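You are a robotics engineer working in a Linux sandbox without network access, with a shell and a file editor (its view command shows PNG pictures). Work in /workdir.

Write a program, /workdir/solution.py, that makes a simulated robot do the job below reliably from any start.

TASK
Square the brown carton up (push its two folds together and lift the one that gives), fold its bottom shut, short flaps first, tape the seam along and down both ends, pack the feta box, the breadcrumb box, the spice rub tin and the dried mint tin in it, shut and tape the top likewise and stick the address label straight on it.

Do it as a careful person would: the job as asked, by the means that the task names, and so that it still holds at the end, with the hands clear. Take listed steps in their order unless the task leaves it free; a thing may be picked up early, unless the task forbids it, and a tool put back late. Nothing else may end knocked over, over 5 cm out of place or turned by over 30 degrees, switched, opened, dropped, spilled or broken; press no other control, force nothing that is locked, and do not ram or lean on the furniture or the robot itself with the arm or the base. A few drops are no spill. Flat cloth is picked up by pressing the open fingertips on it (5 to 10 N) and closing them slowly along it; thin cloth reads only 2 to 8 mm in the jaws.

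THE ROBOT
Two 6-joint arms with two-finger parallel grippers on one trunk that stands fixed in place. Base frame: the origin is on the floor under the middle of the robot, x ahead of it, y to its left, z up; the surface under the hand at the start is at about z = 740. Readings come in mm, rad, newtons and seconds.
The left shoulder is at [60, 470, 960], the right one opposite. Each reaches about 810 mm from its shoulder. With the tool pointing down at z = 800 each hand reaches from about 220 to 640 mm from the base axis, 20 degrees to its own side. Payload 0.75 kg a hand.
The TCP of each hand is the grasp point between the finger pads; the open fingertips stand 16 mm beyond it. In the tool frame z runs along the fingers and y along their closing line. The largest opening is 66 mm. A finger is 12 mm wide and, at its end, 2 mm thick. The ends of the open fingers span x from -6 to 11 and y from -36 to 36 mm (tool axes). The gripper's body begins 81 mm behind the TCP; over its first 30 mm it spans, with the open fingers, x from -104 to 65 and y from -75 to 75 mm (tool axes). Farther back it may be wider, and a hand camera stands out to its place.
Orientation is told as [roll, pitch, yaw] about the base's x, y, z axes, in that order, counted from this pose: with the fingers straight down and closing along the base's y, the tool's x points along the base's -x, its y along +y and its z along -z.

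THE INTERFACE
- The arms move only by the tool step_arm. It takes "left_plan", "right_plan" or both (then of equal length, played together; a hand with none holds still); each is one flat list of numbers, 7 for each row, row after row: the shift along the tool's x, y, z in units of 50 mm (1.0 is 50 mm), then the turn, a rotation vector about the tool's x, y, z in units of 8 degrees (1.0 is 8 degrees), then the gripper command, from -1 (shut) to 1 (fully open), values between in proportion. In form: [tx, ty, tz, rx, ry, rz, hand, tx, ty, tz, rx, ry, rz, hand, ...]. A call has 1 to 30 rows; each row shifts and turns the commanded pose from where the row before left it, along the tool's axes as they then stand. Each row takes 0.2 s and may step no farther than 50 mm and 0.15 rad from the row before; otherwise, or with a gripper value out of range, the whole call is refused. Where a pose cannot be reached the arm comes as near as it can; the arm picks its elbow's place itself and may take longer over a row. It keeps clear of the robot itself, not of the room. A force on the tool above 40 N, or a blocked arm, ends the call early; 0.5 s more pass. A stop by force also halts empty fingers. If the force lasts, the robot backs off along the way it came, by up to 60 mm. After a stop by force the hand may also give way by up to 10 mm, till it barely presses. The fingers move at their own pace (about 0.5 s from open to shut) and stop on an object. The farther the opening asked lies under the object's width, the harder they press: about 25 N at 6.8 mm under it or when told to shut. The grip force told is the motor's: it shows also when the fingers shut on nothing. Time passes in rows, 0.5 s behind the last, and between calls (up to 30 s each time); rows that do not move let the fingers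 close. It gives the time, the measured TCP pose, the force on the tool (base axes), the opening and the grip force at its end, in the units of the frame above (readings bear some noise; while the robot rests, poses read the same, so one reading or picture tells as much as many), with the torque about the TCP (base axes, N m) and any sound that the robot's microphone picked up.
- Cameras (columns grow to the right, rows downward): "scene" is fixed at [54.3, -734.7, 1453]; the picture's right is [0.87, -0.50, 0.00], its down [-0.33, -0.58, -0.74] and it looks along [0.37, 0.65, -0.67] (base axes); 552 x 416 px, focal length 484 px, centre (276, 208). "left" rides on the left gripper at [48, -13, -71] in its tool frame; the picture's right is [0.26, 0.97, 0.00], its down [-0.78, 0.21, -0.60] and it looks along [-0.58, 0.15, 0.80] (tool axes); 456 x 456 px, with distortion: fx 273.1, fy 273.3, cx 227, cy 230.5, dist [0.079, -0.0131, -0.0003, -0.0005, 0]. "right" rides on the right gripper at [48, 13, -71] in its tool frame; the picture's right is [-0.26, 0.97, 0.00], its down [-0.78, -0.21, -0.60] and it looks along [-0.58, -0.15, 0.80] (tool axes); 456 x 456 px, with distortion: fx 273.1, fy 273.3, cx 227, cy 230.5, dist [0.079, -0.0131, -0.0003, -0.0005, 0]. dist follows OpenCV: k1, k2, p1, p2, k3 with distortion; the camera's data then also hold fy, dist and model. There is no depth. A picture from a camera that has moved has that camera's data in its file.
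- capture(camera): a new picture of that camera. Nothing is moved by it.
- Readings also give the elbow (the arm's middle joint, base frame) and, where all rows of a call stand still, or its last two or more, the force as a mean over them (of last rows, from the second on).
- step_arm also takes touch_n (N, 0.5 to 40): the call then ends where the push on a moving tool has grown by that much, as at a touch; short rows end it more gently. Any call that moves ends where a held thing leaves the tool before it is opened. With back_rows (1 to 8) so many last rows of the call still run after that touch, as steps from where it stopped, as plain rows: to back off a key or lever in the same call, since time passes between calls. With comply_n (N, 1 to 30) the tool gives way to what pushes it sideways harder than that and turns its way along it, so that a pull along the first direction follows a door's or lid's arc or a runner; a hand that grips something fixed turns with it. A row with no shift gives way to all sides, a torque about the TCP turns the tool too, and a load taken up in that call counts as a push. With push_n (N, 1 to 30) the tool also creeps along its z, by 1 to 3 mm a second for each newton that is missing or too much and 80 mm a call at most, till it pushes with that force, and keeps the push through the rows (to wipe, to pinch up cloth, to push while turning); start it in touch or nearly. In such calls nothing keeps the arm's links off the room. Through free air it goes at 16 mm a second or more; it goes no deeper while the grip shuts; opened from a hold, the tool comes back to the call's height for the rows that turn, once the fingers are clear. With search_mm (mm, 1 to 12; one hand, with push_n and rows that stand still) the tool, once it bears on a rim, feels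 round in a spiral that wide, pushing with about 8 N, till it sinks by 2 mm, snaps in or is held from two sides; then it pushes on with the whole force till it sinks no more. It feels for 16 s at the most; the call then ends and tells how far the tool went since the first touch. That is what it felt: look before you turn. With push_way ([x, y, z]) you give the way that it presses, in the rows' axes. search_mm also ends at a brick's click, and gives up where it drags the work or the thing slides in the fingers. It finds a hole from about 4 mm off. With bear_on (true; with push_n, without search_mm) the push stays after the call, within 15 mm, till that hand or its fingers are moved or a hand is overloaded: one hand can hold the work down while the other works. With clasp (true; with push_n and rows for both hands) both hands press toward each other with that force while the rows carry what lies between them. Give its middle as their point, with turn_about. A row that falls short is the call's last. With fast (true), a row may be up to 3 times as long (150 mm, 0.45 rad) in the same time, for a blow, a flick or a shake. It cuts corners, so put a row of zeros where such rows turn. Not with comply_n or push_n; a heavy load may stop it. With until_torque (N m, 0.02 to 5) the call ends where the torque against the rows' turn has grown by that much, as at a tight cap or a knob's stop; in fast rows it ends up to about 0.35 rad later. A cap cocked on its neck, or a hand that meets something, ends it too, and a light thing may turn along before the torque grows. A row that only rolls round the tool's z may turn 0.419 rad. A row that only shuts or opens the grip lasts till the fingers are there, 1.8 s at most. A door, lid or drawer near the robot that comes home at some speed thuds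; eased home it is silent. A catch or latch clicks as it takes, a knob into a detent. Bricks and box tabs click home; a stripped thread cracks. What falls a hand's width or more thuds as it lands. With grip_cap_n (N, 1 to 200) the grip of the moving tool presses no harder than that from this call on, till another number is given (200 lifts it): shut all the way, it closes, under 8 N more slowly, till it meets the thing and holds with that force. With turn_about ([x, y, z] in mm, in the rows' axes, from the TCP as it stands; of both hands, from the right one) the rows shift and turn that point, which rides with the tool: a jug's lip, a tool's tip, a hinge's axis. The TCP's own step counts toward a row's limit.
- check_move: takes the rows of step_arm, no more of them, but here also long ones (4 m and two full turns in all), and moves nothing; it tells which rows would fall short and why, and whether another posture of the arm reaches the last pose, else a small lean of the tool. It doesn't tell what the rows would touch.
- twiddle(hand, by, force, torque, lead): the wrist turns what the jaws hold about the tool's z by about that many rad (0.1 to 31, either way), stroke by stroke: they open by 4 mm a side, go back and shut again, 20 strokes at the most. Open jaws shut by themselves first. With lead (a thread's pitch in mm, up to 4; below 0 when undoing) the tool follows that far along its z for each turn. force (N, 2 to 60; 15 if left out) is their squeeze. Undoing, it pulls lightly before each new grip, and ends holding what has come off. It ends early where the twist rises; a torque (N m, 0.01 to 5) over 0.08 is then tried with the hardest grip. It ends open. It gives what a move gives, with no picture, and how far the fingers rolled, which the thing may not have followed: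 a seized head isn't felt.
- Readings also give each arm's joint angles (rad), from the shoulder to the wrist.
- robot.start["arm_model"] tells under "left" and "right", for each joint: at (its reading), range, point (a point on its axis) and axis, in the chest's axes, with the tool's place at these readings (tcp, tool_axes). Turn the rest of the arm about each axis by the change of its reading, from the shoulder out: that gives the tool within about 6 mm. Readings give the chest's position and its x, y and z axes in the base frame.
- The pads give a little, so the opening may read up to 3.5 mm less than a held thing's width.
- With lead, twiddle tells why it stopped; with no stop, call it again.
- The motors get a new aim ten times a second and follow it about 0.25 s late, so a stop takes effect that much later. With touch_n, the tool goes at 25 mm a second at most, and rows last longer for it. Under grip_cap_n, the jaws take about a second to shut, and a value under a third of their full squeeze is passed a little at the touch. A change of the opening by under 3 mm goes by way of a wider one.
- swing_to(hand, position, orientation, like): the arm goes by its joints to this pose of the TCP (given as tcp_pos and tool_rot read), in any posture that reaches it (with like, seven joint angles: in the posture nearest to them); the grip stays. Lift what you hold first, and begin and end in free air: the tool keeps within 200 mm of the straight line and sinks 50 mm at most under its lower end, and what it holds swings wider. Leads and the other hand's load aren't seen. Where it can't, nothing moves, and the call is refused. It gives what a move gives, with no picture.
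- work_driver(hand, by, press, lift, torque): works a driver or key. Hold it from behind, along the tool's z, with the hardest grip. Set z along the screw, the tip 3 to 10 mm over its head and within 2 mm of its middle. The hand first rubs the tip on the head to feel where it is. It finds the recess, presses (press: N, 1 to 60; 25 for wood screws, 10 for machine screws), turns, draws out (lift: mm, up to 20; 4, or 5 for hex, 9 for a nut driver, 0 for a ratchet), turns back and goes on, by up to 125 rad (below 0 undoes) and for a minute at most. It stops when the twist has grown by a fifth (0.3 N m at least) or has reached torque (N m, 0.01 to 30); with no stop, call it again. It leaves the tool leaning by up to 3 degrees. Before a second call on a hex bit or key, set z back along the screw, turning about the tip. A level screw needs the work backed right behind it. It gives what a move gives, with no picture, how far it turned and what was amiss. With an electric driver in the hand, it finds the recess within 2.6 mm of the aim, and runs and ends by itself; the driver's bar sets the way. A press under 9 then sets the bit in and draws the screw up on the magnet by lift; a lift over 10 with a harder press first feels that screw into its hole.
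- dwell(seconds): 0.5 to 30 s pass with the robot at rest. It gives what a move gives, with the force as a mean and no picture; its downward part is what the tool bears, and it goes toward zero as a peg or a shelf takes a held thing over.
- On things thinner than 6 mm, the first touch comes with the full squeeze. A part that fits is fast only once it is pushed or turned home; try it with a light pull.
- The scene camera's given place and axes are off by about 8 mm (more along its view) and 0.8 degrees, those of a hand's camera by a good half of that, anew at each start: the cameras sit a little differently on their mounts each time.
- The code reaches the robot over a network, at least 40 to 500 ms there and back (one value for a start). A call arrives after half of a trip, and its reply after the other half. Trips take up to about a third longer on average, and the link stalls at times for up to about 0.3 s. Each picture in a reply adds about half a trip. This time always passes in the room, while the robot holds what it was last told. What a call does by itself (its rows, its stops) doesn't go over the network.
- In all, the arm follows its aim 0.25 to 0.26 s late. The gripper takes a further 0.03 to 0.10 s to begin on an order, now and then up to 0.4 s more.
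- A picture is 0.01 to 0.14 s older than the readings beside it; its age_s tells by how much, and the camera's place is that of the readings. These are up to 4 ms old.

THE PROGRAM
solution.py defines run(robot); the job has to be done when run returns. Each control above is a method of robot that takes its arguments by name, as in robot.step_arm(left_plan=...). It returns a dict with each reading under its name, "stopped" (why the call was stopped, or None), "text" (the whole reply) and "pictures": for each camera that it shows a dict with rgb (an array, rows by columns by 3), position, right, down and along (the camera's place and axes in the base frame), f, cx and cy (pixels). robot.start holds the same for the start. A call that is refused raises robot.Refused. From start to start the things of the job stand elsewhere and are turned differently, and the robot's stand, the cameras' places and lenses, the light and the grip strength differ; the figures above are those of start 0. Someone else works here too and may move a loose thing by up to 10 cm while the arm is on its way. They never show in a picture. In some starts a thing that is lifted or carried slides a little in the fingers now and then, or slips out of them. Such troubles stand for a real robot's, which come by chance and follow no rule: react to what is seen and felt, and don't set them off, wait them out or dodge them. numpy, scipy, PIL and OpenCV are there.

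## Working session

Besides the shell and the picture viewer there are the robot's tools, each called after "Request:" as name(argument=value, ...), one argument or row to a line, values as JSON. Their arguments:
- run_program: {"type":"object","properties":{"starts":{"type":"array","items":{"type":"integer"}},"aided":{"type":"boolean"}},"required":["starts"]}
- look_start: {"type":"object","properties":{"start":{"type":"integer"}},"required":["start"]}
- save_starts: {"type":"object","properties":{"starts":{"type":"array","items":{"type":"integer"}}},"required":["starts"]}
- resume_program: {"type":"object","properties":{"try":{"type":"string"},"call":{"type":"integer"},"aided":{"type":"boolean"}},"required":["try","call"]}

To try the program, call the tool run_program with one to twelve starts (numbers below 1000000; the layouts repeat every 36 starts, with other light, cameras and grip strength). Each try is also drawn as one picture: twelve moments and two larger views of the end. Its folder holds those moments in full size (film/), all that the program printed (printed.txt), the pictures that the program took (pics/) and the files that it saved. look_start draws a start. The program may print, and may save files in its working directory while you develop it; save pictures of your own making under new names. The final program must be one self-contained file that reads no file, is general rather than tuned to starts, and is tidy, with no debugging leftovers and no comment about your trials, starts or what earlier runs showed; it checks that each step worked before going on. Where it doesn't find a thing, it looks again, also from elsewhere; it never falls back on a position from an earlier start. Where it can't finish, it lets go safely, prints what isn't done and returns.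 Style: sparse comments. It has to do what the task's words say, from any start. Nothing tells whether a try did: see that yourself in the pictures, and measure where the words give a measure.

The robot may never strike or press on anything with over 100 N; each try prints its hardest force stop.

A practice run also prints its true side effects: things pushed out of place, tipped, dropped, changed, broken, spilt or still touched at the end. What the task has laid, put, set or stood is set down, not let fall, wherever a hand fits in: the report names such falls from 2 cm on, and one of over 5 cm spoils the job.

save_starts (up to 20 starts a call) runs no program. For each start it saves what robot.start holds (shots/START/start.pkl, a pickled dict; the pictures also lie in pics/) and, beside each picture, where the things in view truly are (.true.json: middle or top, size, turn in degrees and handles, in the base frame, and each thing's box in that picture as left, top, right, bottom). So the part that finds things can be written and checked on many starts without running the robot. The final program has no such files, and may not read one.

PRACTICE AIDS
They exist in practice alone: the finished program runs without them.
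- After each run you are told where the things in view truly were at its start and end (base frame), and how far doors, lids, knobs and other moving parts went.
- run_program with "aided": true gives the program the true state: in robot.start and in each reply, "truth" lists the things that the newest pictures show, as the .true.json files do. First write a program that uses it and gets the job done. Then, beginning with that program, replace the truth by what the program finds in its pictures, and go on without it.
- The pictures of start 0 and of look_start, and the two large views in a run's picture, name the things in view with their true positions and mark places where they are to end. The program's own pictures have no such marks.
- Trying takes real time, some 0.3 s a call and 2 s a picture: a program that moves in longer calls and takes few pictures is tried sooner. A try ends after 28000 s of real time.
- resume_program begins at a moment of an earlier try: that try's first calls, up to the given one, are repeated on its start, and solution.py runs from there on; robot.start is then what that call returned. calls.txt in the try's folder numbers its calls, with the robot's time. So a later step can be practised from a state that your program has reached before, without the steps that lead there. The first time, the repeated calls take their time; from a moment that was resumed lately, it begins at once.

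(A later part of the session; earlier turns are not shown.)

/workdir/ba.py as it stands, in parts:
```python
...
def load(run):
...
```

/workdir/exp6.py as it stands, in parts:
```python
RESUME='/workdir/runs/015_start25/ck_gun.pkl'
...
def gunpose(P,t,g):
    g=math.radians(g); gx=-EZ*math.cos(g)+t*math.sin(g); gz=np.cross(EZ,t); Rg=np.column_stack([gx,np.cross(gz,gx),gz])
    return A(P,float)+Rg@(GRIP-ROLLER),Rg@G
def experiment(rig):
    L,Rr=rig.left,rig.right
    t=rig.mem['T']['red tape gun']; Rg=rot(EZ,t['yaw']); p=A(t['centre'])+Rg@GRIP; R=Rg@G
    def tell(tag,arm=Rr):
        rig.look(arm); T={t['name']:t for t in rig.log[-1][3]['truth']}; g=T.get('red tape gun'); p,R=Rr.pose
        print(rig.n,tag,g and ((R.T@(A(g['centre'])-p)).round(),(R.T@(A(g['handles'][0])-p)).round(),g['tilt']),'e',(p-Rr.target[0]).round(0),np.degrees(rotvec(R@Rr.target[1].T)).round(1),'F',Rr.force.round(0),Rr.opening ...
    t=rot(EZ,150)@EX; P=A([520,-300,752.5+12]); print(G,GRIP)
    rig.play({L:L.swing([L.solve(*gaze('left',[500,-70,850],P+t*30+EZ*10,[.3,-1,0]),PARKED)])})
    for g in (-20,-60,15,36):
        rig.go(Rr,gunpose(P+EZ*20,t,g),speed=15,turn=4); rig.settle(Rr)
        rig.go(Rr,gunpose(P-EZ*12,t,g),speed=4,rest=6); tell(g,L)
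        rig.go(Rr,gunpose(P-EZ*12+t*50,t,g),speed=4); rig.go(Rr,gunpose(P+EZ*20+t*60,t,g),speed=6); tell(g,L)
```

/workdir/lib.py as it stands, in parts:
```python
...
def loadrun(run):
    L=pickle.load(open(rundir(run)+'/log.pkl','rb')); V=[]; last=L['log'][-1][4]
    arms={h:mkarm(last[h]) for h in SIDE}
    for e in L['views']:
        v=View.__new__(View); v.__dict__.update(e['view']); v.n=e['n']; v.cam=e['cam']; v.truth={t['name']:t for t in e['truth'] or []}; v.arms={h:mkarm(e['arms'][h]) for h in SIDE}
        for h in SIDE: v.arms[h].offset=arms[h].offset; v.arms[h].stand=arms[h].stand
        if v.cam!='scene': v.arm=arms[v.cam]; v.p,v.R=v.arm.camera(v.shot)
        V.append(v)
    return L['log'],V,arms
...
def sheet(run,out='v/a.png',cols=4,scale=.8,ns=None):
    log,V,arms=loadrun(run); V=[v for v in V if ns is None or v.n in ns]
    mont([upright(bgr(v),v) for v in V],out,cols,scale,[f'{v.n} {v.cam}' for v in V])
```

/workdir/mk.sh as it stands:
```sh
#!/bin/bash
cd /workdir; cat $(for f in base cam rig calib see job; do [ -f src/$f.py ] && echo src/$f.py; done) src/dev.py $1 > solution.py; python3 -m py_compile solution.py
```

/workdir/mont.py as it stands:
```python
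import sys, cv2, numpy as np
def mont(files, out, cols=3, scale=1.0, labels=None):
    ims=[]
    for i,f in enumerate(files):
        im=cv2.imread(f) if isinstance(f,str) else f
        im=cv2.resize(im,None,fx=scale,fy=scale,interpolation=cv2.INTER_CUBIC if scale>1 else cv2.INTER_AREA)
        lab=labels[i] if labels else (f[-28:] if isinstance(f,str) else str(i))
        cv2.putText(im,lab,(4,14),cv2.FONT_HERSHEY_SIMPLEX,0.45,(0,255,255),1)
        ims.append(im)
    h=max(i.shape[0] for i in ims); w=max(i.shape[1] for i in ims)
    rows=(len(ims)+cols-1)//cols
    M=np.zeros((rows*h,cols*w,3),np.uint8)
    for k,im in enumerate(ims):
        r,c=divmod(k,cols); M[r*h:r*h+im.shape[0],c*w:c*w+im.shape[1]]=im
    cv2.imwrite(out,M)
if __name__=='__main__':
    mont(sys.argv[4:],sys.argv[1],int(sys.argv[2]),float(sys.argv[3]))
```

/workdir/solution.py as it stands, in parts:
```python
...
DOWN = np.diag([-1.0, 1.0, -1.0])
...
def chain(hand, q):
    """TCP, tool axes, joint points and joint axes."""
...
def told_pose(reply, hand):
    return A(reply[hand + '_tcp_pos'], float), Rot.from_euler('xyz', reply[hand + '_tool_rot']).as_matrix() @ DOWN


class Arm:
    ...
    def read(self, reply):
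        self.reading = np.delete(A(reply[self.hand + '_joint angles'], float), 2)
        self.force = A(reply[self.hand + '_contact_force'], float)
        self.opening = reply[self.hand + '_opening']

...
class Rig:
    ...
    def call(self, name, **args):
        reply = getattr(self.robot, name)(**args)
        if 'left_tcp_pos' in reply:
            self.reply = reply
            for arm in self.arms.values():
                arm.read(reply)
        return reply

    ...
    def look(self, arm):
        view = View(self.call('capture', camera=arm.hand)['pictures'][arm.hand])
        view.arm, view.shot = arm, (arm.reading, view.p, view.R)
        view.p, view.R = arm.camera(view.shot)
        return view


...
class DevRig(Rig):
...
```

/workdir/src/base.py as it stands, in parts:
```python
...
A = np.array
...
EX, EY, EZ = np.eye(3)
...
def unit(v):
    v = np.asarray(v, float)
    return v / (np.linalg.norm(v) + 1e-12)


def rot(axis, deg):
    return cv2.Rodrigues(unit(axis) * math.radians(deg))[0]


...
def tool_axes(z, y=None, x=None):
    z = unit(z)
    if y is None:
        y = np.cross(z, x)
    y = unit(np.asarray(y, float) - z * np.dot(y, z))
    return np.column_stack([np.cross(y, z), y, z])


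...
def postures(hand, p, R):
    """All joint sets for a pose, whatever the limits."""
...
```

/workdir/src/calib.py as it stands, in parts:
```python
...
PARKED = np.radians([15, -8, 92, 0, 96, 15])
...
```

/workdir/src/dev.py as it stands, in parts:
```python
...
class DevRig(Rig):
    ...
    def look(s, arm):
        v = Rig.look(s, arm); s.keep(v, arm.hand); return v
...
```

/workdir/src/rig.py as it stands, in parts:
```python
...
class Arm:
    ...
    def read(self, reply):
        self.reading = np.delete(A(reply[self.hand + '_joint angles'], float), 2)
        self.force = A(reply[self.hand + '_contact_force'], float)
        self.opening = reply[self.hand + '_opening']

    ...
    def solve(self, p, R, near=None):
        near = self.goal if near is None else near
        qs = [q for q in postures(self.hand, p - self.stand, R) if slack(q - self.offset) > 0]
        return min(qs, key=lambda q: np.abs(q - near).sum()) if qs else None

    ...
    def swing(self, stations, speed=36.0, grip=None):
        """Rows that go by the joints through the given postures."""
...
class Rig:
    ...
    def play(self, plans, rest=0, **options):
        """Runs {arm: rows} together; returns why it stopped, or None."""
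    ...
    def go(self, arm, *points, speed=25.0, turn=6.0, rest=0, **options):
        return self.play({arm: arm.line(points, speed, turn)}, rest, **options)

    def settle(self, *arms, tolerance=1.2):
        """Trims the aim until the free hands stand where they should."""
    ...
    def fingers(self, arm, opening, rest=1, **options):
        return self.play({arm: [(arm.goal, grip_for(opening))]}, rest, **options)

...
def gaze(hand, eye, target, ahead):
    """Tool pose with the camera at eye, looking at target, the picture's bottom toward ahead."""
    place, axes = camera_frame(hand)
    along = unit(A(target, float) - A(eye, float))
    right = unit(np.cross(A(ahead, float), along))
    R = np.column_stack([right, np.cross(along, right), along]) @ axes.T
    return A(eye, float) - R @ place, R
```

Request:
resume_program(
  try="015_start25",
  call=54,
  aided=true,
)

```text
start 25: the program ran to its end; ended at 97 s after 0 calls; force stops 0; side effects: kit gun is still touched; kit gun does not stay where it was left; picture: runs/016_start25/film.png
truly, at the start (base frame, mm): brown carton middle [460.0, -163.0, 742.0], turned -90.0 degrees; feta box middle [443.0, 239.0, 766.0], turned -92.0 degrees; brown carton inside top [415.0, -163.0, 823.0], turned -90.0 degrees; breadcrumb box middle [347.0, 243.0, 768.0], turned -92.0 degrees; spice rub tin middle [439.0, 129.0, 767.0], turned 178.0 degrees; dried mint tin middle [343.0, 133.0, 769.0], turned 178.0 degrees; address label middle [581.0, 60.0, 815.0], turned -90.0 degrees; goods board middle [393.0, 193.0, 744.0], turned 178.0 degrees; brown carton left bottom flap middle [372.0, -128.0, 748.0], turned to 0.0 degrees (shut 90.0, open 0.0); brown carton front bottom flap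 middle [368.0, -163.0, 742.0], turned to 0.0 degrees (shut 90.0, open 0.0); brown carton left wall middle [459.0, -128.0, 748.0], turned to 2.0 degrees (shut 90.0, open 0.0); label feeder middle [607.0, 60.0, 777.0], turned -90.0 degrees; brown carton back bottom flap middle [369.0, -323.0, 751.0], turned to 0.0 degrees (shut 90.0, open 0.0); brown carton right bottom flap middle [373.0, -358.0, 745.0], turned to -0.0 degrees (shut 90.0, open 0.0); brown carton back wall middle [460.0, -323.0, 751.0], turned to 178.0 degrees (shut 90.0, open 0.0); brown carton left top flap middle [547.0, -127.0, 748.0], turned to 0.0 degrees (shut 90.0, open 0.0)
truly, at the end (base frame, mm): feta box middle [443.0, 239.0, 766.0], turned -92.0 degrees; brown carton inside top [415.0, -163.0, 823.0], turned -90.0 degrees; breadcrumb box middle [347.0, 243.0, 768.0], turned -92.0 degrees; spice rub tin middle [439.0, 129.0, 767.0], turned 178.0 degrees; address label middle [581.0, 60.0, 815.0], turned -90.0 degrees; red tape gun middle [518.0, -298.0, 931.0], turned -28.0 degrees; brown carton left wall middle [459.0, -128.0, 748.0], turned to 2.0 degrees (shut 90.0, open 0.0); brown carton left bottom flap middle [372.0, -128.0, 748.0], turned to 0.0 degrees (shut 90.0, open 0.0); brown carton left top flap middle [547.0, -127.0, 748.0], turned to 0.0 degrees (shut 90.0, open 0.0); brown carton front bottom flap middle [368.0, -163.0, 742.0], turned to 0.0 degrees (shut 90.0, open 0.0); brown carton front top flap middle [551.0, -162.0, 742.0], turned to 0.0 degrees (shut 90.0, open 0.0); label feeder middle [607.0, 60.0, 777.0], turned -90.0 degrees; brown carton back wall middle [460.0, -323.0, 751.0], turned to 178.0 degrees (shut 90.0, open 0.0); brown carton back top flap middle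 [552.0, -322.0, 751.0], turned to 0.0 degrees (shut 90.0, open 0.0); brown carton right wall middle [461.0, -358.0, 745.0], turned to 2.0 degrees (shut 90.0, open 0.0); brown carton right top flap middle [548.0, -357.0, 745.0], turned to -0.0 degrees (shut 90.0, open 0.0)
truly, parts that move: brown carton left bottom flap turns from 90 (shut) to 0 (open) degrees: 0 at the start, 0 to 0 on the way, 0 at the end; brown carton front bottom flap turns from 90 (shut) to 0 (open) degrees: 0 at the start, 0 to 0 on the way, 0 at the end; brown carton left wall turns from 90 (shut) to 0 (open) degrees: 2 at the start, 2 to 2 on the way, 2 at the end; brown carton back bottom flap turns from 90 (shut) to 0 (open) degrees: 0 at the start, 0 to 0 on the way, 0 at the end; brown carton right bottom flap turns from 90 (shut) to 0 (open) degrees: -0 at the start, -0 to -0 on the way, -0 at the end; brown carton back wall turns from 90 (shut) to 0 (open) degrees: 178 at the start, 178 to 178 on the way, 178 at the end; brown carton left top flap turns from 90 (shut) to 0 (open) degrees: 0 at the start, 0 to 0 on the way, 0 at the end; brown carton front top flap turns from 90 (shut) to 0 (open) degrees: 0 at the start, 0 to 0 on the way, 0 at the end
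[[-0.81  0.    0.58]
 [ 0.    1.    0.  ]
 [-0.58  0.   -0.81]] [-54.41 -15.5   -8.1 ]
Traceback (most recent call last):
  File "solution.py", line 522, in run
    try: experiment(rig)
         ~~~~~~~~~~^^^^^
  File "solution.py", line 541, in experiment
    rig.play({L:L.swing([L.solve(*gaze('left',[500,-70,850],P+t*30+EZ*10,[.3,-1,0]),PARKED)])})
                ~~~~~~~^^^^^^^^^^^^^^^^^^^^^^^^^^^^^^^^^^^^^^^^^^^^^^^^^^^^^^^^^^^^^^^^^^^^^^
  File "solution.py", line 224, in swing
    poses = [chain(self.hand, q + (q1 - q) * t)[:2] for t in np.linspace(0, 1, 7)]
                                   ~~~^~~
TypeError: unsupported operand type(s) for -: 'NoneType' and 'float'
```

```bash
cd /workdir && python3 -c "
exec(open('lib.py').read())
sheet('016',cols=4,scale=1)"
```

```text
Traceback (most recent call last):
  File "<string>", line 3, in <module>
    sheet('016',cols=4,scale=1)
    ~~~~~^^^^^^^^^^^^^^^^^^^^^^
  File "<string>", line 33, in sheet
  File "<string>", line 11, in loadrun
IndexError: list index out of range
```

View /workdir/v/a.png

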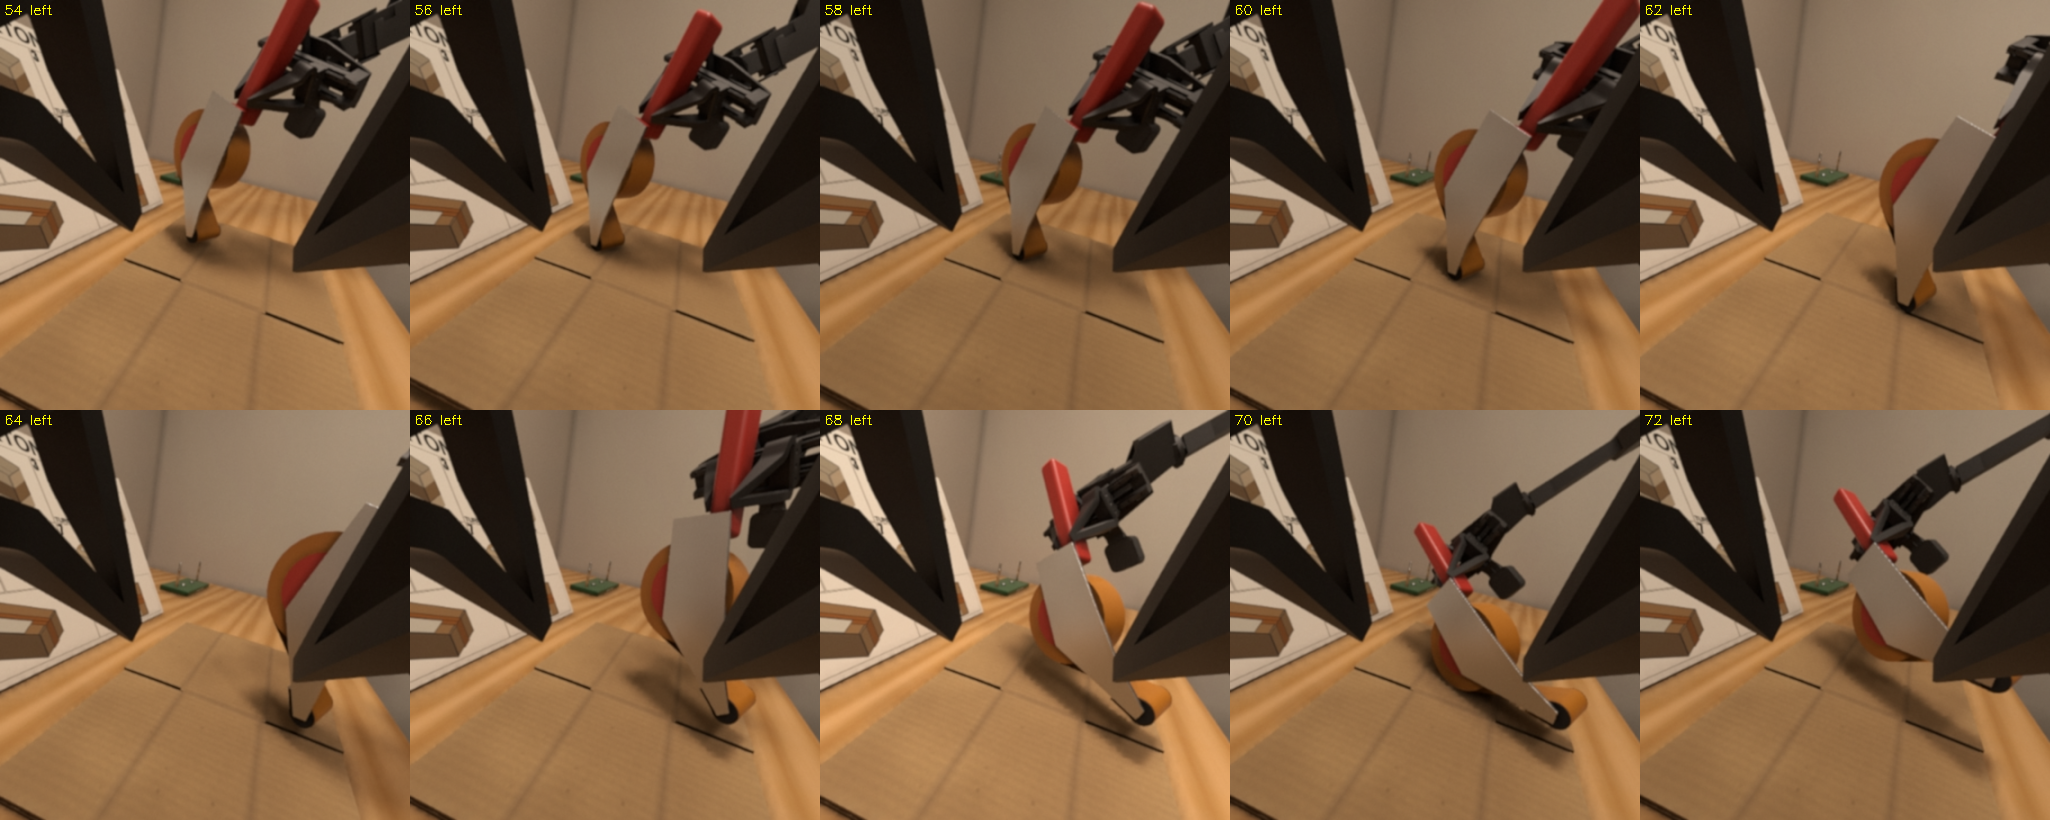

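```bash
cd /workdir && cat > dry.py <<'EOF'
"""Kinematic dry run of a dev solution.py (from its RESUME checkpoint)."""
import pickle, os, sys, io, contextlib, numpy as np
G={}; exec(compile(open('/workdir/solution.py').read(),'solution.py','exec'),G); globals().update({k:v for k,v in G.items() if not k.startswith('__')})
ck=G['RESUME']; n=pickle.load(open(ck,'rb'))['n']; L=pickle.load(open(os.path.dirname(ck)+'/log.pkl','rb'))['log']
last=[e for e in L if e[0]<=n][-1][3]; last=dict(last)
for e in L:
    if e[0]<=n and 'left_tcp_pos' in e[3]: last.update(e[3])
pic=pickle.load(open('/workdir/shots/0/start.pkl','rb'))['pictures']
class Fake:
    start=last; rows=0
    def reply(s):
        o=dict(last); o['stopped']=None; o['truth']=list(rig.truth.values())
        for h,a in rig.arms.items():
            q=a.goal-a.offset; o[h+'_joint angles']=np.insert(q,2,0).tolist(); p,R=chain(h,q)[:2]
            o[h+'_tcp_pos']=p.tolist(); o[h+'_tool_rot']=Rot.from_matrix(R@DOWN).as_euler('xyz').tolist(); o[h+'_opening']=33*(a.grip+1)
        return o
    def step_arm(s,**k): s.rows+=max(len(v)//7 for n,v in k.items() if n.endswith('plan'))+4; return s.reply()
    def swing_to(s,**k): return s.reply()
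    def dwell(s,**k): return s.reply()
    def capture(s,camera): o=s.reply(); o['pictures']={camera:pic[camera]}; return o
os.chdir('/tmp'); robot=Fake(); rig=DevRig(robot,ck); rig.truth={**rig.mem.get('T',{}),**rig.truth}
out=io.StringIO()
try:
    with contextlib.redirect_stdout(out): G['experiment'](rig)
    print('dry ok',rig.n,'calls',round(robot.rows*.2),'s')
except Exception:
    import traceback; print(out.getvalue()[-300:]); traceback.print_exc(limit=-4); sys.exit(1)
if '-v' in sys.argv: print(out.getvalue())
EOF
sed -i 's/\[500,-70,850\]/[440,-30,860]/' exp6.py; ./mk.sh exp6.py; python3 dry.py
```

```text
Traceback (most recent call last):
  File "/workdir/dry.py", line 4, in <module>
    ck=G['RESUME']; n=pickle.load(open(ck,'rb'))['n']; L=pickle.load(open(os.path.dirname(ck)+'/log.pkl','rb'))['log']
       ~^^^^^^^^^^
IndexError: only integers, slices (`:`), ellipsis (`...`), numpy.newaxis (`None`) and integer or boolean arrays are valid indices
```

```bash
cd /workdir && sed -i "s/G={}; exec/GG={}; exec/; s/'exec'),G)/'exec'),GG)/; s/in G.items()/in GG.items()/; s/ck=G\[/ck=GG[/; s/: G\['experiment'\]/: GG['experiment']/" dry.py && python3 dry.py
```

```text
[[-0.81  0.    0.58]
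 [ 0.    1.    0.  ]
 [-0.58  0.   -0.81]] [-54.41 -15.5   -8.1 ]
Traceback (most recent call last):
  File "/workdir/dry.py", line 24, in <module>
    with contextlib.redirect_stdout(out): GG['experiment'](rig)
                                          ~~~~~~~~~~~~~~~~^^^^^
  File "solution.py", line 541, in experiment
    rig.play({L:L.swing([L.solve(*gaze('left',[440,-30,860],P+t*30+EZ*10,[.3,-1,0]),PARKED)])})
                ~~~~~~~^^^^^^^^^^^^^^^^^^^^^^^^^^^^^^^^^^^^^^^^^^^^^^^^^^^^^^^^^^^^^^^^^^^^^^
  File "solution.py", line 224, in swing
    poses = [chain(self.hand, q + (q1 - q) * t)[:2] for t in np.linspace(0, 1, 7)]
                                   ~~~^~~
TypeError: unsupported operand type(s) for -: 'NoneType' and 'float'
```

```bash
cd /workdir && sed -i 's/\[440,-30,860\]/[420,20,860]/' exp6.py; ./mk.sh exp6.py; python3 dry.py
```

```text
41 -15.5   -8.1 ]
58 -20 (array([-25.,  27.,   9.]), array([ 51.,  10., -47.]), 90) e [0. 0. 0.] [0. 0. 0.] F [ 0.  1. -1.] 0.0 30.6 [460.0, -163.0, 742.0] []
61 -20 (array([-66.,  72.,  38.]), array([ 10.,  56., -17.]), 90) e [0. 0. 0.] [0. 0. 0.] F [ 0.  1. -1.] 0.0 30.6 [460.0, -163.0, 742.0] []
Traceback (most recent call last):
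  File "/workdir/dry.py", line 24, in <module>
    with contextlib.redirect_stdout(out): GG['experiment'](rig)
                                          ~~~~~~~~~~~~~~~~^^^^^
  File "solution.py", line 543, in experiment
    rig.go(Rr,gunpose(P+EZ*20,t,g),speed=15,turn=4); rig.settle(Rr)
    ~~~~~~^^^^^^^^^^^^^^^^^^^^^^^^^^^^^^^^^^^^^^^^^
  File "solution.py", line 279, in go
    return self.play({arm: arm.line(points, speed, turn)}, rest, **options)
                           ~~~~~~~~^^^^^^^^^^^^^^^^^^^^^
  File "solution.py", line 214, in line
    raise Failed(f'the {self.hand} arm cannot reach {np.round(p + (p1 - p) * t)}')
Failed: the right arm cannot reach [ 411. -228.  938.]
```

```bash
cd /workdir && sed -i 's/(-20,-60,15,36)/(-20,-40,15,36)/' exp6.py; ./mk.sh exp6.py; python3 dry.py 2>&1 | tail -2
```

```text
64 -40 (array([-50.,  81.,  27.]), array([ 26.,  98., -29.]), 90) e [0. 0. 0.] [0. 0. 0.] F [ 0.  1. -1.] 0.0 30.6 [460.0, -163.0, 742.0] []
```

```bash
cd /workdir && sed -i "s/print(out.getvalue()\[-300:\]); traceback.print_exc(limit=-4)/traceback.print_exc(limit=-4,file=sys.stdout)/" dry.py; python3 dry.py 2>&1 | tail -8
```

```text
    rig.go(Rr,gunpose(P-EZ*12+t*50,t,g),speed=4); rig.go(Rr,gunpose(P+EZ*20+t*60,t,g),speed=6); tell(g,L)
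    ~~~~~~^^^^^^^^^^^^^^^^^^^^^^^^^^^^^^^^^^^^^^
  File "solution.py", line 279, in go
    return self.play({arm: arm.line(points, speed, turn)}, rest, **options)
                           ~~~~~~~~^^^^^^^^^^^^^^^^^^^^^
  File "solution.py", line 214, in line
    raise Failed(f'the {self.hand} arm cannot reach {np.round(p + (p1 - p) * t)}')
Failed: the right arm cannot reach [ 407. -225.  923.]
```

```bash
cd /workdir && python3 - <<'EOF'
s=open('exp6.py').read()
s=s.replace("    for g in (-20,-40,15,36):\n","""    for g in (-20,15,36,-55):
        if g==-55:
            rig.go(Rr,gunpose(P+EZ*130,t,-20),speed=15,turn=4); a=Rr.goal.copy(); b=[q for q in postures('right',*gunpose(P+EZ*130-Rr.stand,t,-20)) if q[4]<0][0]; print(np.degrees(a),np.degrees(b))
            a[4]=0; c=b.copy(); c[4]=0; rig.play({Rr:Rr.swing([a,c,b],speed=20)})
""")
open('exp6.py','w').write(s)
EOF
./mk.sh exp6.py; python3 dry.py -v 2>&1 | cut -c1-120| tail -8
```

```text
    rig.go(Rr,gunpose(P+EZ*20,t,g),speed=15,turn=4); rig.settle(Rr)
    ~~~~~~^^^^^^^^^^^^^^^^^^^^^^^^^^^^^^^^^^^^^^^^^
  File "solution.py", line 279, in go
    return self.play({arm: arm.line(points, speed, turn)}, rest, **options)
                           ~~~~~~~~^^^^^^^^^^^^^^^^^^^^^
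  File "solution.py", line 214, in line
    raise Failed(f'the {self.hand} arm cannot reach {np.round(p + (p1 - p) * t)}')
Failed: the right arm cannot reach [ 440. -245.  994.]
```

```bash
cd /workdir && python3 - <<'EOF'
exec(open('lib.py').read())
ROLLER=A([141,-47.5,0]); G=(rot(EY,35.5)@np.diag([-1.,1,-1])).T; GRIP=-G@A([-49,15.5,25])
def gunpose(P,t,g):
    g=math.radians(g); gx=-EZ*math.cos(g)+t*math.sin(g); gz=np.cross(EZ,t); Rg=np.column_stack([gx,np.cross(gz,gx),gz])
    return A(P,float)+Rg@(GRIP-ROLLER),Rg@G
t=rot(EZ,150)@EX; P=A([520,-300,752.5+12])
for g in (36,15,-20,-35,-55): print(g,[np.degrees(q).round() for q in postures('right',*gunpose(P+EZ*20,t,g))])
EOF
```

```text
36 [array([ -7.,  53.,  51.,  63.,  83., 119.]), array([  -7.,   53.,   51., -117.,  -83.,  -61.])]
15 [array([-2., 30., 82., 62., 64., 98.]), array([  -2.,   30.,   82., -118.,  -64.,  -82.])]
-20 [array([ 13.,   3., 121.,  83.,  27.,  55.]), array([  13.,    3.,  121.,  -97.,  -27., -125.])]
-35 [array([ 24.,  -1., 134., 138.,  18.,  -7.]), array([ 24.,  -1., 134., -42., -18., 173.])]
-55 [array([  41.,    6.,  145., -164.,   42.,  -68.]), array([ 41.,   6., 145.,  16., -42., 112.])]
```

```bash
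cd /workdir && sed -i 's/gunpose(P+EZ\*130,t,-20)/gunpose(P+EZ*70,t,-38)/; s/P+EZ\*130-Rr.stand,t,-20/P+EZ*70-Rr.stand,t,-38/' exp6.py; ./mk.sh exp6.py; python3 dry.py -v 2>&1 | cut -c1-120| tail -5
```

```text
    return self.play({arm: arm.line(points, speed, turn)}, rest, **options)
                           ~~~~~~~~^^^^^^^^^^^^^^^^^^^^^
  File "solution.py", line 214, in line
    raise Failed(f'the {self.hand} arm cannot reach {np.round(p + (p1 - p) * t)}')
Failed: the right arm cannot reach [ 436. -242.  996.]
```

```bash
cd /workdir && sed -i 's/for g in (-20,15,36,-55)/for g in (-20,15,36)/' exp6.py; ./mk.sh exp6.py; python3 dry.py
```

```text
dry ok 73 calls 35 s
```

Request:
resume_program(
  try="015_start25",
  call=54,
  aided=true,
)

```text
start 25: the program ran to its end; ended at 143 s after 25 calls; force stops 0; side effects: kit gun is still touched; picture: runs/017_start25/film.png
truly, at the start (base frame, mm): brown carton middle [460.0, -163.0, 742.0], turned -90.0 degrees; feta box middle [443.0, 239.0, 766.0], turned -92.0 degrees; brown carton inside top [415.0, -163.0, 823.0], turned -90.0 degrees; breadcrumb box middle [347.0, 243.0, 768.0], turned -92.0 degrees; spice rub tin middle [439.0, 129.0, 767.0], turned 178.0 degrees; dried mint tin middle [343.0, 133.0, 769.0], turned 178.0 degrees; address label middle [581.0, 60.0, 815.0], turned -90.0 degrees; goods board middle [393.0, 193.0, 744.0], turned 178.0 degrees; brown carton left bottom flap middle [372.0, -128.0, 748.0], turned to 0.0 degrees (shut 90.0, open 0.0); brown carton front bottom flap middle [368.0, -163.0, 742.0], turned to 0.0 degrees (shut 90.0, open 0.0); brown carton left wall middle [459.0, -128.0, 748.0], turned to 2.0 degrees (shut 90.0, open 0.0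); label feeder middle [607.0, 60.0, 777.0], turned -90.0 degrees; brown carton back bottom flap middle [369.0, -323.0, 751.0], turned to 0.0 degrees (shut 90.0, open 0.0); brown carton right bottom flap middle [373.0, -358.0, 745.0], turned to -0.0 degrees (shut 90.0, open 0.0); brown carton back wall middle [460.0, -323.0, 751.0], turned to 178.0 degrees (shut 90.0, open 0.0); brown carton left top flap middle [547.0, -127.0, 748.0], turned to 0.0 degrees (shut 90.0, open 0.0)
truly, at the end (base frame, mm): brown carton middle [460.0, -163.0, 742.0], turned -90.0 degrees; feta box middle [443.0, 239.0, 766.0], turned -92.0 degrees; brown carton inside top [415.0, -163.0, 823.0], turned -90.0 degrees; breadcrumb box middle [347.0, 243.0, 768.0], turned -92.0 degrees; spice rub tin middle [439.0, 129.0, 767.0], turned 178.0 degrees; dried mint tin middle [343.0, 133.0, 769.0], turned 178.0 degrees; address label middle [581.0, 60.0, 815.0], turned -90.0 degrees; red tape gun middle [573.0, -332.0, 868.0], turned 152.0 degrees; brown carton left wall middle [459.0, -128.0, 748.0], turned to 2.0 degrees (shut 90.0, open 0.0); brown carton left bottom flap middle [372.0, -128.0, 748.0], turned to 0.0 degrees (shut 90.0, open 0.0); brown carton front bottom flap middle [368.0, -163.0, 742.0], turned to 0.0 degrees (shut 90.0, open 0.0); brown carton left top flap middle [547.0, -127.0, 748.0], turned to 0.0 degrees (shut 90.0, open 0.0); brown carton back top flap middle [552.0, -322.0, 751.0], turned to 0.4 degrees (shut 90.0, open 0.0); brown carton front top flap middle [551.0, -162.0, 742.0], turned to 0.0 degrees (shut 90.0, open 0.0); brown carton right top flap middle [548.0, -357.0, 745.0], turned to 0.0 degrees (shut 90.0, open 0.0); carton leaflet middle [762.0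, -260.0, 873.0], turned -90.0 degrees
truly, parts that move: brown carton left bottom flap turns from 90 (shut) to 0 (open) degrees: 0 at the start, 0 to 0 on the way, 0 at the end; brown carton front bottom flap turns from 90 (shut) to 0 (open) degrees: 0 at the start, 0 to 0 on the way, 0 at the end; brown carton left wall turns from 90 (shut) to 0 (open) degrees: 2 at the start, 2 to 2 on the way, 2 at the end; brown carton back bottom flap turns from 90 (shut) to 0 (open) degrees: 0 at the start, 0 to 0 on the way, 0 at the end; brown carton right bottom flap turns from 90 (shut) to 0 (open) degrees: -0 at the start, -0 to -0 on the way, -0 at the end; brown carton back wall turns from 90 (shut) to 0 (open) degrees: 178 at the start, 178 to 178 on the way, 178 at the end; brown carton left top flap turns from 90 (shut) to 0 (open) degrees: 0 at the start, 0 to 0 on the way, 0 at the end; brown carton front top flap turns from 90 (shut) to 0 (open) degrees: 0 at the start, 0 to 0 on the way, 0 at the end
[[-0.81  0.    0.58]
 [ 0.    1.    0.  ]
 [-0.58  0.   -0.81]] [-54.41 -15.5   -8.1 ]
61 -20 (array([-50.,  15.,  25.]), array([ 27.,  -1., -29.]), 91) e [ 3.  3. 13.] [ 0.3 -2.1  0.6] F [-0.  1. 10.] 21.6 30.0 [460.0, -163.0, 746.0] []
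64 -20 (array([-48.,  16.,  24.]), array([ 28.,   0., -31.]), 90) e [ 1. -1. -2.] [ 0.1  0.8 -0.4] F [  0.  -1. -10.] 21.6 30.4 [460.0, -163.0, 742.0] []
69 15 (array([-50.,  16.,  27.]), array([ 27.,   1., -27.]), 91) e [ 3.  2. 10.] [ 1.2  0.3 -1.2] F [ 2. -0.  6.] 21.6 29.9 [460.0, -163.0, 744.0] []
72 15 (array([-50.,  16.,  26.]), array([ 27.,   2., -28.]), 89) e [-2. -1. -1.] [-0.2  0.2  0.4] F [ 9.  0. -8.] 21.6 29.9 [460.0, -163.0, 742.0] []
76 36 (array([-51.,  17.,  29.]), array([ 26.,   2., -26.]), 90) e [2. 1. 7.] [ 1.1  1.  -1. ] F [ 4. -2.  3.] 21.6 30.5 [460.0, -163.0, 743.0] []
79 36 (array([-50.,  17.,  27.]), array([ 27.,   2., -27.]), 90) e [ 0. -1. -0.] [-0.3  0.   0.4] F [13. -0. -8.] 21.6 30.0 [460.0, -163.0, 742.0] []
```

```bash
cd /workdir && python3 -c "
exec(open('lib.py').read())
sheet('017',cols=6,scale=.75)"
```

```text
(no output)
```

View /workdir/v/a.png

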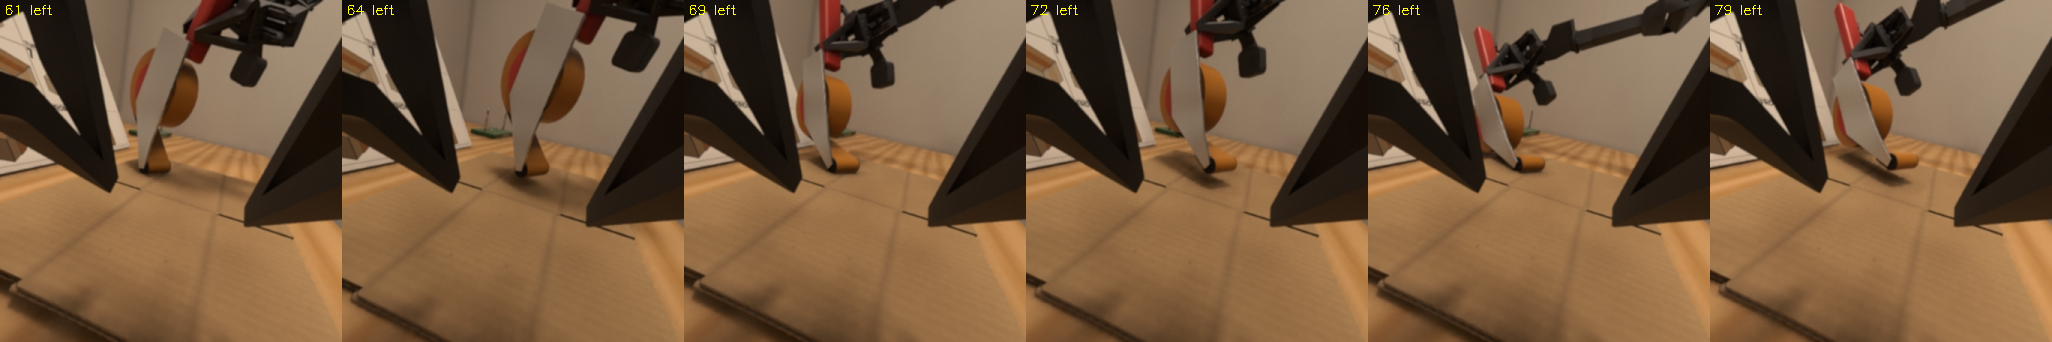

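```bash
cd /workdir && python3 - <<'EOF'
s=open('exp6.py').read()
a=s.index("    rig.play({L:L.swing([L.solve(*gaze('left',[420,20,860]")
s=s[:a]+'''    rig.play({L:L.swing([L.solve(*gaze('left',[440,50,900],[440,-128,760],[.1,-1,0]),PARKED)])})
    t=-EX; P=A([480,-128,750+12.])
    for g in (-30,-62):
        rig.go(Rr,gunpose(P+EZ*30,t,g),speed=15,turn=4); rig.settle(Rr); print(np.degrees(Rr.goal))
        rig.go(Rr,gunpose(P-EZ*8,t,g),speed=4,rest=6); tell(g,L)
        rig.go(Rr,gunpose(P-EZ*8+t*80,t,g),speed=4); tell(g,L); rig.go(Rr,gunpose(P+EZ*25+t*90,t,g),speed=6); tell(g,L)
'''
open('exp6.py','w').write(s)
EOF
./mk.sh exp6.py; python3 dry.py -v | cut -c1-100 | tail
```

```text
                                          ~~~~~~~~~~~~~~~~^^^^^
  File "solution.py", line 546, in experiment
    rig.go(Rr,gunpose(P-EZ*8+t*80,t,g),speed=4); tell(g,L); rig.go(Rr,gunpose(P+EZ*25+t*90,t,g),spee
    ~~~~~~^^^^^^^^^^^^^^^^^^^^^^^^^^^^^^^^^^^^^
  File "solution.py", line 279, in go
    return self.play({arm: arm.line(points, speed, turn)}, rest, **options)
                           ~~~~~~~~^^^^^^^^^^^^^^^^^^^^^
  File "solution.py", line 214, in line
    raise Failed(f'the {self.hand} arm cannot reach {np.round(p + (p1 - p) * t)}')
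Failed: the right arm cannot reach [ 278. -120.  874.]
```

```bash
cd /workdir && sed -i 's/for g in (-30,-62)/for g in (-30,-55)/; s/t\*80,t,g/t*(80 if g>-40 else 40),t,g/; s/t\*90,t,g/t*(90 if g>-40 else 45),t,g/' exp6.py; ./mk.sh exp6.py; python3 dry.py -v | cut -c1-100 | tail -12
```

```text
[[-0.81  0.    0.58]
 [ 0.    1.    0.  ]
 [-0.58  0.   -0.81]] [-54.41 -15.5   -8.1 ]
[ 33.04   7.92 116.53  87.18  31.65  36.99]
58 -30 (array([-152.,   90., -110.]), array([ -64.,   95., -145.]), 90) e [0. 0. 0.] [0. 0. 0.] F [ 
60 -30 (array([-185.,  159.,  -87.]), array([ -96.,  164., -122.]), 90) e [0. 0. 0.] [0. 0. 0.] F [ 
62 -30 (array([-212.,  151.,  -67.]), array([-123.,  156., -102.]), 90) e [0. 0. 0.] [0. 0. 0.] F [ 
[ 46.04   7.67 139.13 159.13  38.71 -48.38]
65 -55 (array([-205.,  136.,  -73.]), array([-125.,  180., -102.]), 90) e [0. 0. 0.] [0. 0. 0.] F [ 
67 -55 (array([-231.,  159.,  -54.]), array([-151.,  202.,  -83.]), 90) e [0. 0. 0.] [-0. -0.  0.] F
69 -55 (array([-250.,  134.,  -40.]), array([-170.,  178.,  -69.]), 90) e [0. 0. 0.] [0. 0. 0.] F [ 
```

Request:
resume_program(
  try="015_start25",
  call=54,
  aided=true,
)

```text
start 25: the program ran to its end; ended at 133 s after 20 calls; force stops 0; side effects: kit gun is still touched; picture: runs/018_start25/film.png
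truly, at the start (base frame, mm): brown carton middle [460.0, -163.0, 742.0], turned -90.0 degrees; feta box middle [443.0, 239.0, 766.0], turned -92.0 degrees; brown carton inside top [415.0, -163.0, 823.0], turned -90.0 degrees; breadcrumb box middle [347.0, 243.0, 768.0], turned -92.0 degrees; spice rub tin middle [439.0, 129.0, 767.0], turned 178.0 degrees; dried mint tin middle [343.0, 133.0, 769.0], turned 178.0 degrees; address label middle [581.0, 60.0, 815.0], turned -90.0 degrees; goods board middle [393.0, 193.0, 744.0], turned 178.0 degrees; brown carton left bottom flap middle [372.0, -128.0, 748.0], turned to 0.0 degrees (shut 90.0, open 0.0); brown carton front bottom flap middle [368.0, -163.0, 742.0], turned to 0.0 degrees (shut 90.0, open 0.0); brown carton left wall middle [459.0, -128.0, 748.0], turned to 2.0 degrees (shut 90.0, open 0.0); label feeder middle [607.0, 60.0, 777.0], turned -90.0 degrees; brown carton back bottom flap middle [369.0, -323.0, 751.0], turned to 0.0 degrees (shut 90.0, open 0.0); brown carton right bottom flap middle [373.0, -358.0, 745.0], turned to -0.0 degrees (shut 90.0, open 0.0); brown carton back wall middle [460.0, -323.0, 751.0], turned to 178.0 degrees (shut 90.0, open 0.0); brown carton left top flap middle [547.0, -127.0, 748.0], turned to 0.0 degrees (shut 90.0, open 0.0)
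truly, at the end (base frame, mm): brown carton middle [460.0, -163.0, 742.0], turned -90.0 degrees; feta box middle [443.0, 239.0, 766.0], turned -92.0 degrees; brown carton inside top [415.0, -163.0, 823.0], turned -90.0 degrees; breadcrumb box middle [347.0, 243.0, 768.0], turned -92.0 degrees; spice rub tin middle [439.0, 129.0, 767.0], turned 178.0 degrees; dried mint tin middle [343.0, 133.0, 769.0], turned 178.0 degrees; address label middle [581.0, 60.0, 815.0], turned -90.0 degrees; red tape gun middle [343.0, -128.0, 907.0], turned 1.0 degrees; brown carton left wall middle [459.0, -128.0, 748.0], turned to 2.0 degrees (shut 90.0, open 0.0); brown carton left bottom flap middle [372.0, -128.0, 748.0], turned to 0.3 degrees (shut 90.0, open 0.0); brown carton left top flap middle [547.0, -127.0, 748.0], turned to 0.0 degrees (shut 90.0, open 0.0); brown carton front bottom flap middle [368.0, -163.0, 742.0], turned to 0.0 degrees (shut 90.0, open 0.0); label feeder middle [607.0, 60.0, 777.0], turned -90.0 degrees; brown carton front top flap middle [551.0, -162.0, 742.0], turned to 0.0 degrees (shut 90.0, open 0.0); goods board middle [393.0, 193.0, 744.0], turned 178.0 degrees; brown carton back bottom flap middle [369.0, -323.0, 751.0], turned to 0.0 degrees (shut 90.0, open 0.0)
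truly, parts that move: brown carton left bottom flap turns from 90 (shut) to 0 (open) degrees: 0 at the start, 0 to 0.3 on the way, 0.3 at the end; brown carton front bottom flap turns from 90 (shut) to 0 (open) degrees: 0 at the start, 0 to 0 on the way, 0 at the end; brown carton left wall turns from 90 (shut) to 0 (open) degrees: 2 at the start, 2 to 2 on the way, 2 at the end; brown carton back bottom flap turns from 90 (shut) to 0 (open) degrees: 0 at the start, 0 to 0 on the way, 0 at the end; brown carton right bottom flap turns from 90 (shut) to 0 (open) degrees: -0 at the start, -0 to -0 on the way, -0 at the end; brown carton back wall turns from 90 (shut) to 0 (open) degrees: 178 at the start, 178 to 178 on the way, 178 at the end; brown carton left top flap turns from 90 (shut) to 0 (open) degrees: 0 at the start, 0 to 0 on the way, 0 at the end; brown carton front top flap turns from 90 (shut) to 0 (open) degrees: 0 at the start, 0 to 0 on the way, 0 at the end
[[-0.81  0.    0.58]
 [ 0.    1.    0.  ]
 [-0.58  0.   -0.81]] [-54.41 -15.5   -8.1 ]
[ 33.04   7.92 116.53  87.18  31.65  36.99]
60 -30 (array([-47.,  15.,  24.]), array([ 28.,  -2., -31.]), 90) e [2. 0. 8.] [ 0.4 -1.6  0.4] F [ 0. -0.  6.] 21.6 29.7 [460.0, -163.0, 742.0] []
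62 -30 (array([-47.,  16.,  23.]), array([ 29.,  -1., -32.]), 90) e [1. 0. 7.] [-0.1 -1.4  0.3] F [ 6.  5. -2.] 21.6 29.9 [460.0, -163.0, 742.0] []
64 -30 (array([-47.,  15.,  23.]), array([ 28.,  -1., -33.]), 90) e [ 1. -0. -3.] [-0.1  0.7 -0.5] F [ 1. -0. -9.] 21.6 29.5 [460.0, -163.0, 742.0] []
[ 46.04   7.67 139.13 159.13  38.71 -48.38]
70 -55 (array([-45.,  15.,  23.]), array([ 30.,  -1., -32.]), 90) e [2. 0. 5.] [-0.1 -2.1  0.5] F [1. 1. 4.] 21.6 30.0 [460.0, -163.0, 742.0] []
72 -55 (array([-46.,  15.,  22.]), array([ 29.,  -2., -34.]), 90) e [3. 2. 7.] [ 0.4 -1.5  0.3] F [ 5.  5. -6.] 21.6 30.2 [460.0, -163.0, 742.0] []
74 -55 (array([-45.,  16.,  22.]), array([ 29.,  -1., -34.]), 90) e [-0.  0. -2.] [-0.3  0.9 -0.2] F [  2.   4. -11.] 21.6 30.1 [460.0, -163.0, 742.0] []
```

```bash
cd /workdir && python3 -c "
exec(open('lib.py').read())
sheet('018',cols=6,scale=.75)"
```

```text
(no output)
```

View /workdir/v/a.png

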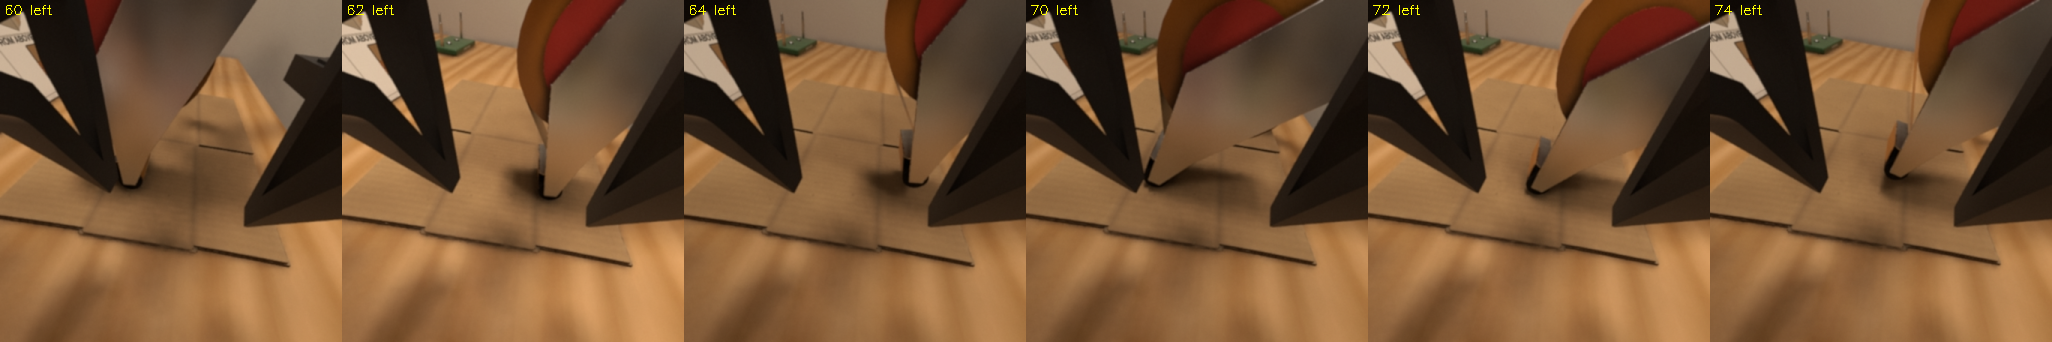

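```bash
cd /workdir
cat > exp7.py <<'EOF'
RESUME='/workdir/runs/008_start25/ck_cal.pkl'
def experiment(rig):
    L,Rr=rig.left,rig.right
    C=A([420,-220,1010.])
    rig.play({L:L.swing([L.solve(*gaze('left',C+[-30,260,90],C+[-40,0,-25],[0,0,-1]),PARKED)])})
    near=np.radians([60,0,120,0,-30,0])
    z=unit([1,0,-.25])
    for k,r in enumerate((0,30,60,90,120,150,180,270-360)):
        R=tool_axes(z,x=-EZ)@rot(EZ,r-90); q=Rr.solve(C+z*70,R,near if k==0 else None)
        rig.play({Rr:Rr.swing([q])},rest=1); rig.look(L)
    z=unit([-30,260,90])
    for r in (0,45,90):
        R=tool_axes(z,x=-EZ)@rot(EZ,r); rig.play({Rr:Rr.swing([Rr.solve(C+z*70-EX*40,R)])},rest=1); rig.look(L)
    rig.fingers(Rr,0); rig.look(L)
    z=unit([1,0,-.25]); rig.play({Rr:Rr.swing([Rr.solve(C+z*70,tool_axes(z,x=-EZ)@rot(EZ,90))])},rest=1); rig.look(L)
EOF
./mk.sh exp7.py; python3 dry.py
```

```text
dry ok 58 calls 47 s
```

Request:
resume_program(
  try="008_start25",
  call=29,
)

```text
start 25: the program ran to its end; ended at 113 s after 29 calls; force stops 0; side effects: none; picture: runs/019_start25/film.png
truly, at the start (base frame, mm): brown carton middle [460.0, -163.0, 742.0], turned -90.0 degrees; feta box middle [443.0, 239.0, 766.0], turned -92.0 degrees; brown carton inside top [415.0, -163.0, 823.0], turned -90.0 degrees; breadcrumb box middle [347.0, 243.0, 768.0], turned -92.0 degrees; spice rub tin middle [439.0, 129.0, 767.0], turned 178.0 degrees; dried mint tin middle [343.0, 133.0, 769.0], turned 178.0 degrees; address label middle [581.0, 60.0, 815.0], turned -90.0 degrees; goods board middle [393.0, 193.0, 744.0], turned 178.0 degrees; brown carton left bottom flap middle [372.0, -128.0, 748.0], turned to 0.0 degrees (shut 90.0, open 0.0); brown carton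 front bottom flap middle [368.0, -163.0, 742.0], turned to 0.0 degrees (shut 90.0, open 0.0); brown carton left wall middle [459.0, -128.0, 748.0], turned to 2.0 degrees (shut 90.0, open 0.0); label feeder middle [607.0, 60.0, 777.0], turned -90.0 degrees; brown carton back bottom flap middle [369.0, -323.0, 751.0], turned to 0.0 degrees (shut 90.0, open 0.0); brown carton right bottom flap middle [373.0, -358.0, 745.0], turned to -0.0 degrees (shut 90.0, open 0.0); brown carton back wall middle [460.0, -323.0, 751.0], turned to 178.0 degrees (shut 90.0, open 0.0); brown carton left top flap middle [547.0, -127.0, 748.0], turned to 0.0 degrees (shut 90.0, open 0.0)
truly, at the end (base frame, mm): feta box middle [443.0, 239.0, 766.0], turned -92.0 degrees; brown carton inside top [415.0, -163.0, 823.0], turned -90.0 degrees; dried mint tin middle [343.0, 133.0, 769.0], turned 178.0 degrees; address label middle [581.0, 60.0, 815.0], turned -90.0 degrees; brown carton left wall middle [459.0, -128.0, 748.0], turned to 2.0 degrees (shut 90.0, open 0.0); brown carton back wall middle [460.0, -323.0, 751.0], turned to 178.0 degrees (shut 90.0, open 0.0); brown carton front top flap middle [551.0, -162.0, 742.0], turned to 0.0 degrees (shut 90.0, open 0.0); brown carton left top flap middle [547.0, -127.0, 748.0], turned to 0.0 degrees (shut 90.0, open 0.0); brown carton back top flap middle [552.0, -322.0, 751.0], turned to 0.0 degrees (shut 90.0, open 0.0); brown carton front bottom flap middle [368.0, -163.0, 742.0], turned to 0.0 degrees (shut 90.0, open 0.0); brown carton right wall middle [461.0, -358.0, 745.0], turned to 2.0 degrees (shut 90.0, open 0.0); brown carton left bottom flap middle [372.0, -128.0, 748.0], turned to 0.0 degrees (shut 90.0, open 0.0); brown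 carton back bottom flap middle [369.0, -323.0, 751.0], turned to 0.0 degrees (shut 90.0, open 0.0); brown carton right top flap middle [548.0, -357.0, 745.0], turned to -0.0 degrees (shut 90.0, open 0.0); brown carton right bottom flap middle [373.0, -358.0, 745.0], turned to -0.0 degrees (shut 90.0, open 0.0); carton leaflet middle [762.0, -260.0, 873.0], turned -90.0 degrees
truly, parts that move: brown carton left bottom flap turns from 90 (shut) to 0 (open) degrees: 0 at the start, 0 to 0 on the way, 0 at the end; brown carton front bottom flap turns from 90 (shut) to 0 (open) degrees: 0 at the start, 0 to 0 on the way, 0 at the end; brown carton left wall turns from 90 (shut) to 0 (open) degrees: 2 at the start, 2 to 2 on the way, 2 at the end; brown carton back bottom flap turns from 90 (shut) to 0 (open) degrees: 0 at the start, 0 to 0 on the way, 0 at the end; brown carton right bottom flap turns from 90 (shut) to 0 (open) degrees: -0 at the start, -0 to -0 on the way, -0 at the end; brown carton back wall turns from 90 (shut) to 0 (open) degrees: 178 at the start, 178 to 178 on the way, 178 at the end; brown carton left top flap turns from 90 (shut) to 0 (open) degrees: 0 at the start, 0 to 0 on the way, 0 at the end; brown carton right wall turns from 90 (shut) to 0 (open) degrees: 2 at the start, 2 to 2 on the way, 2 at the end
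```

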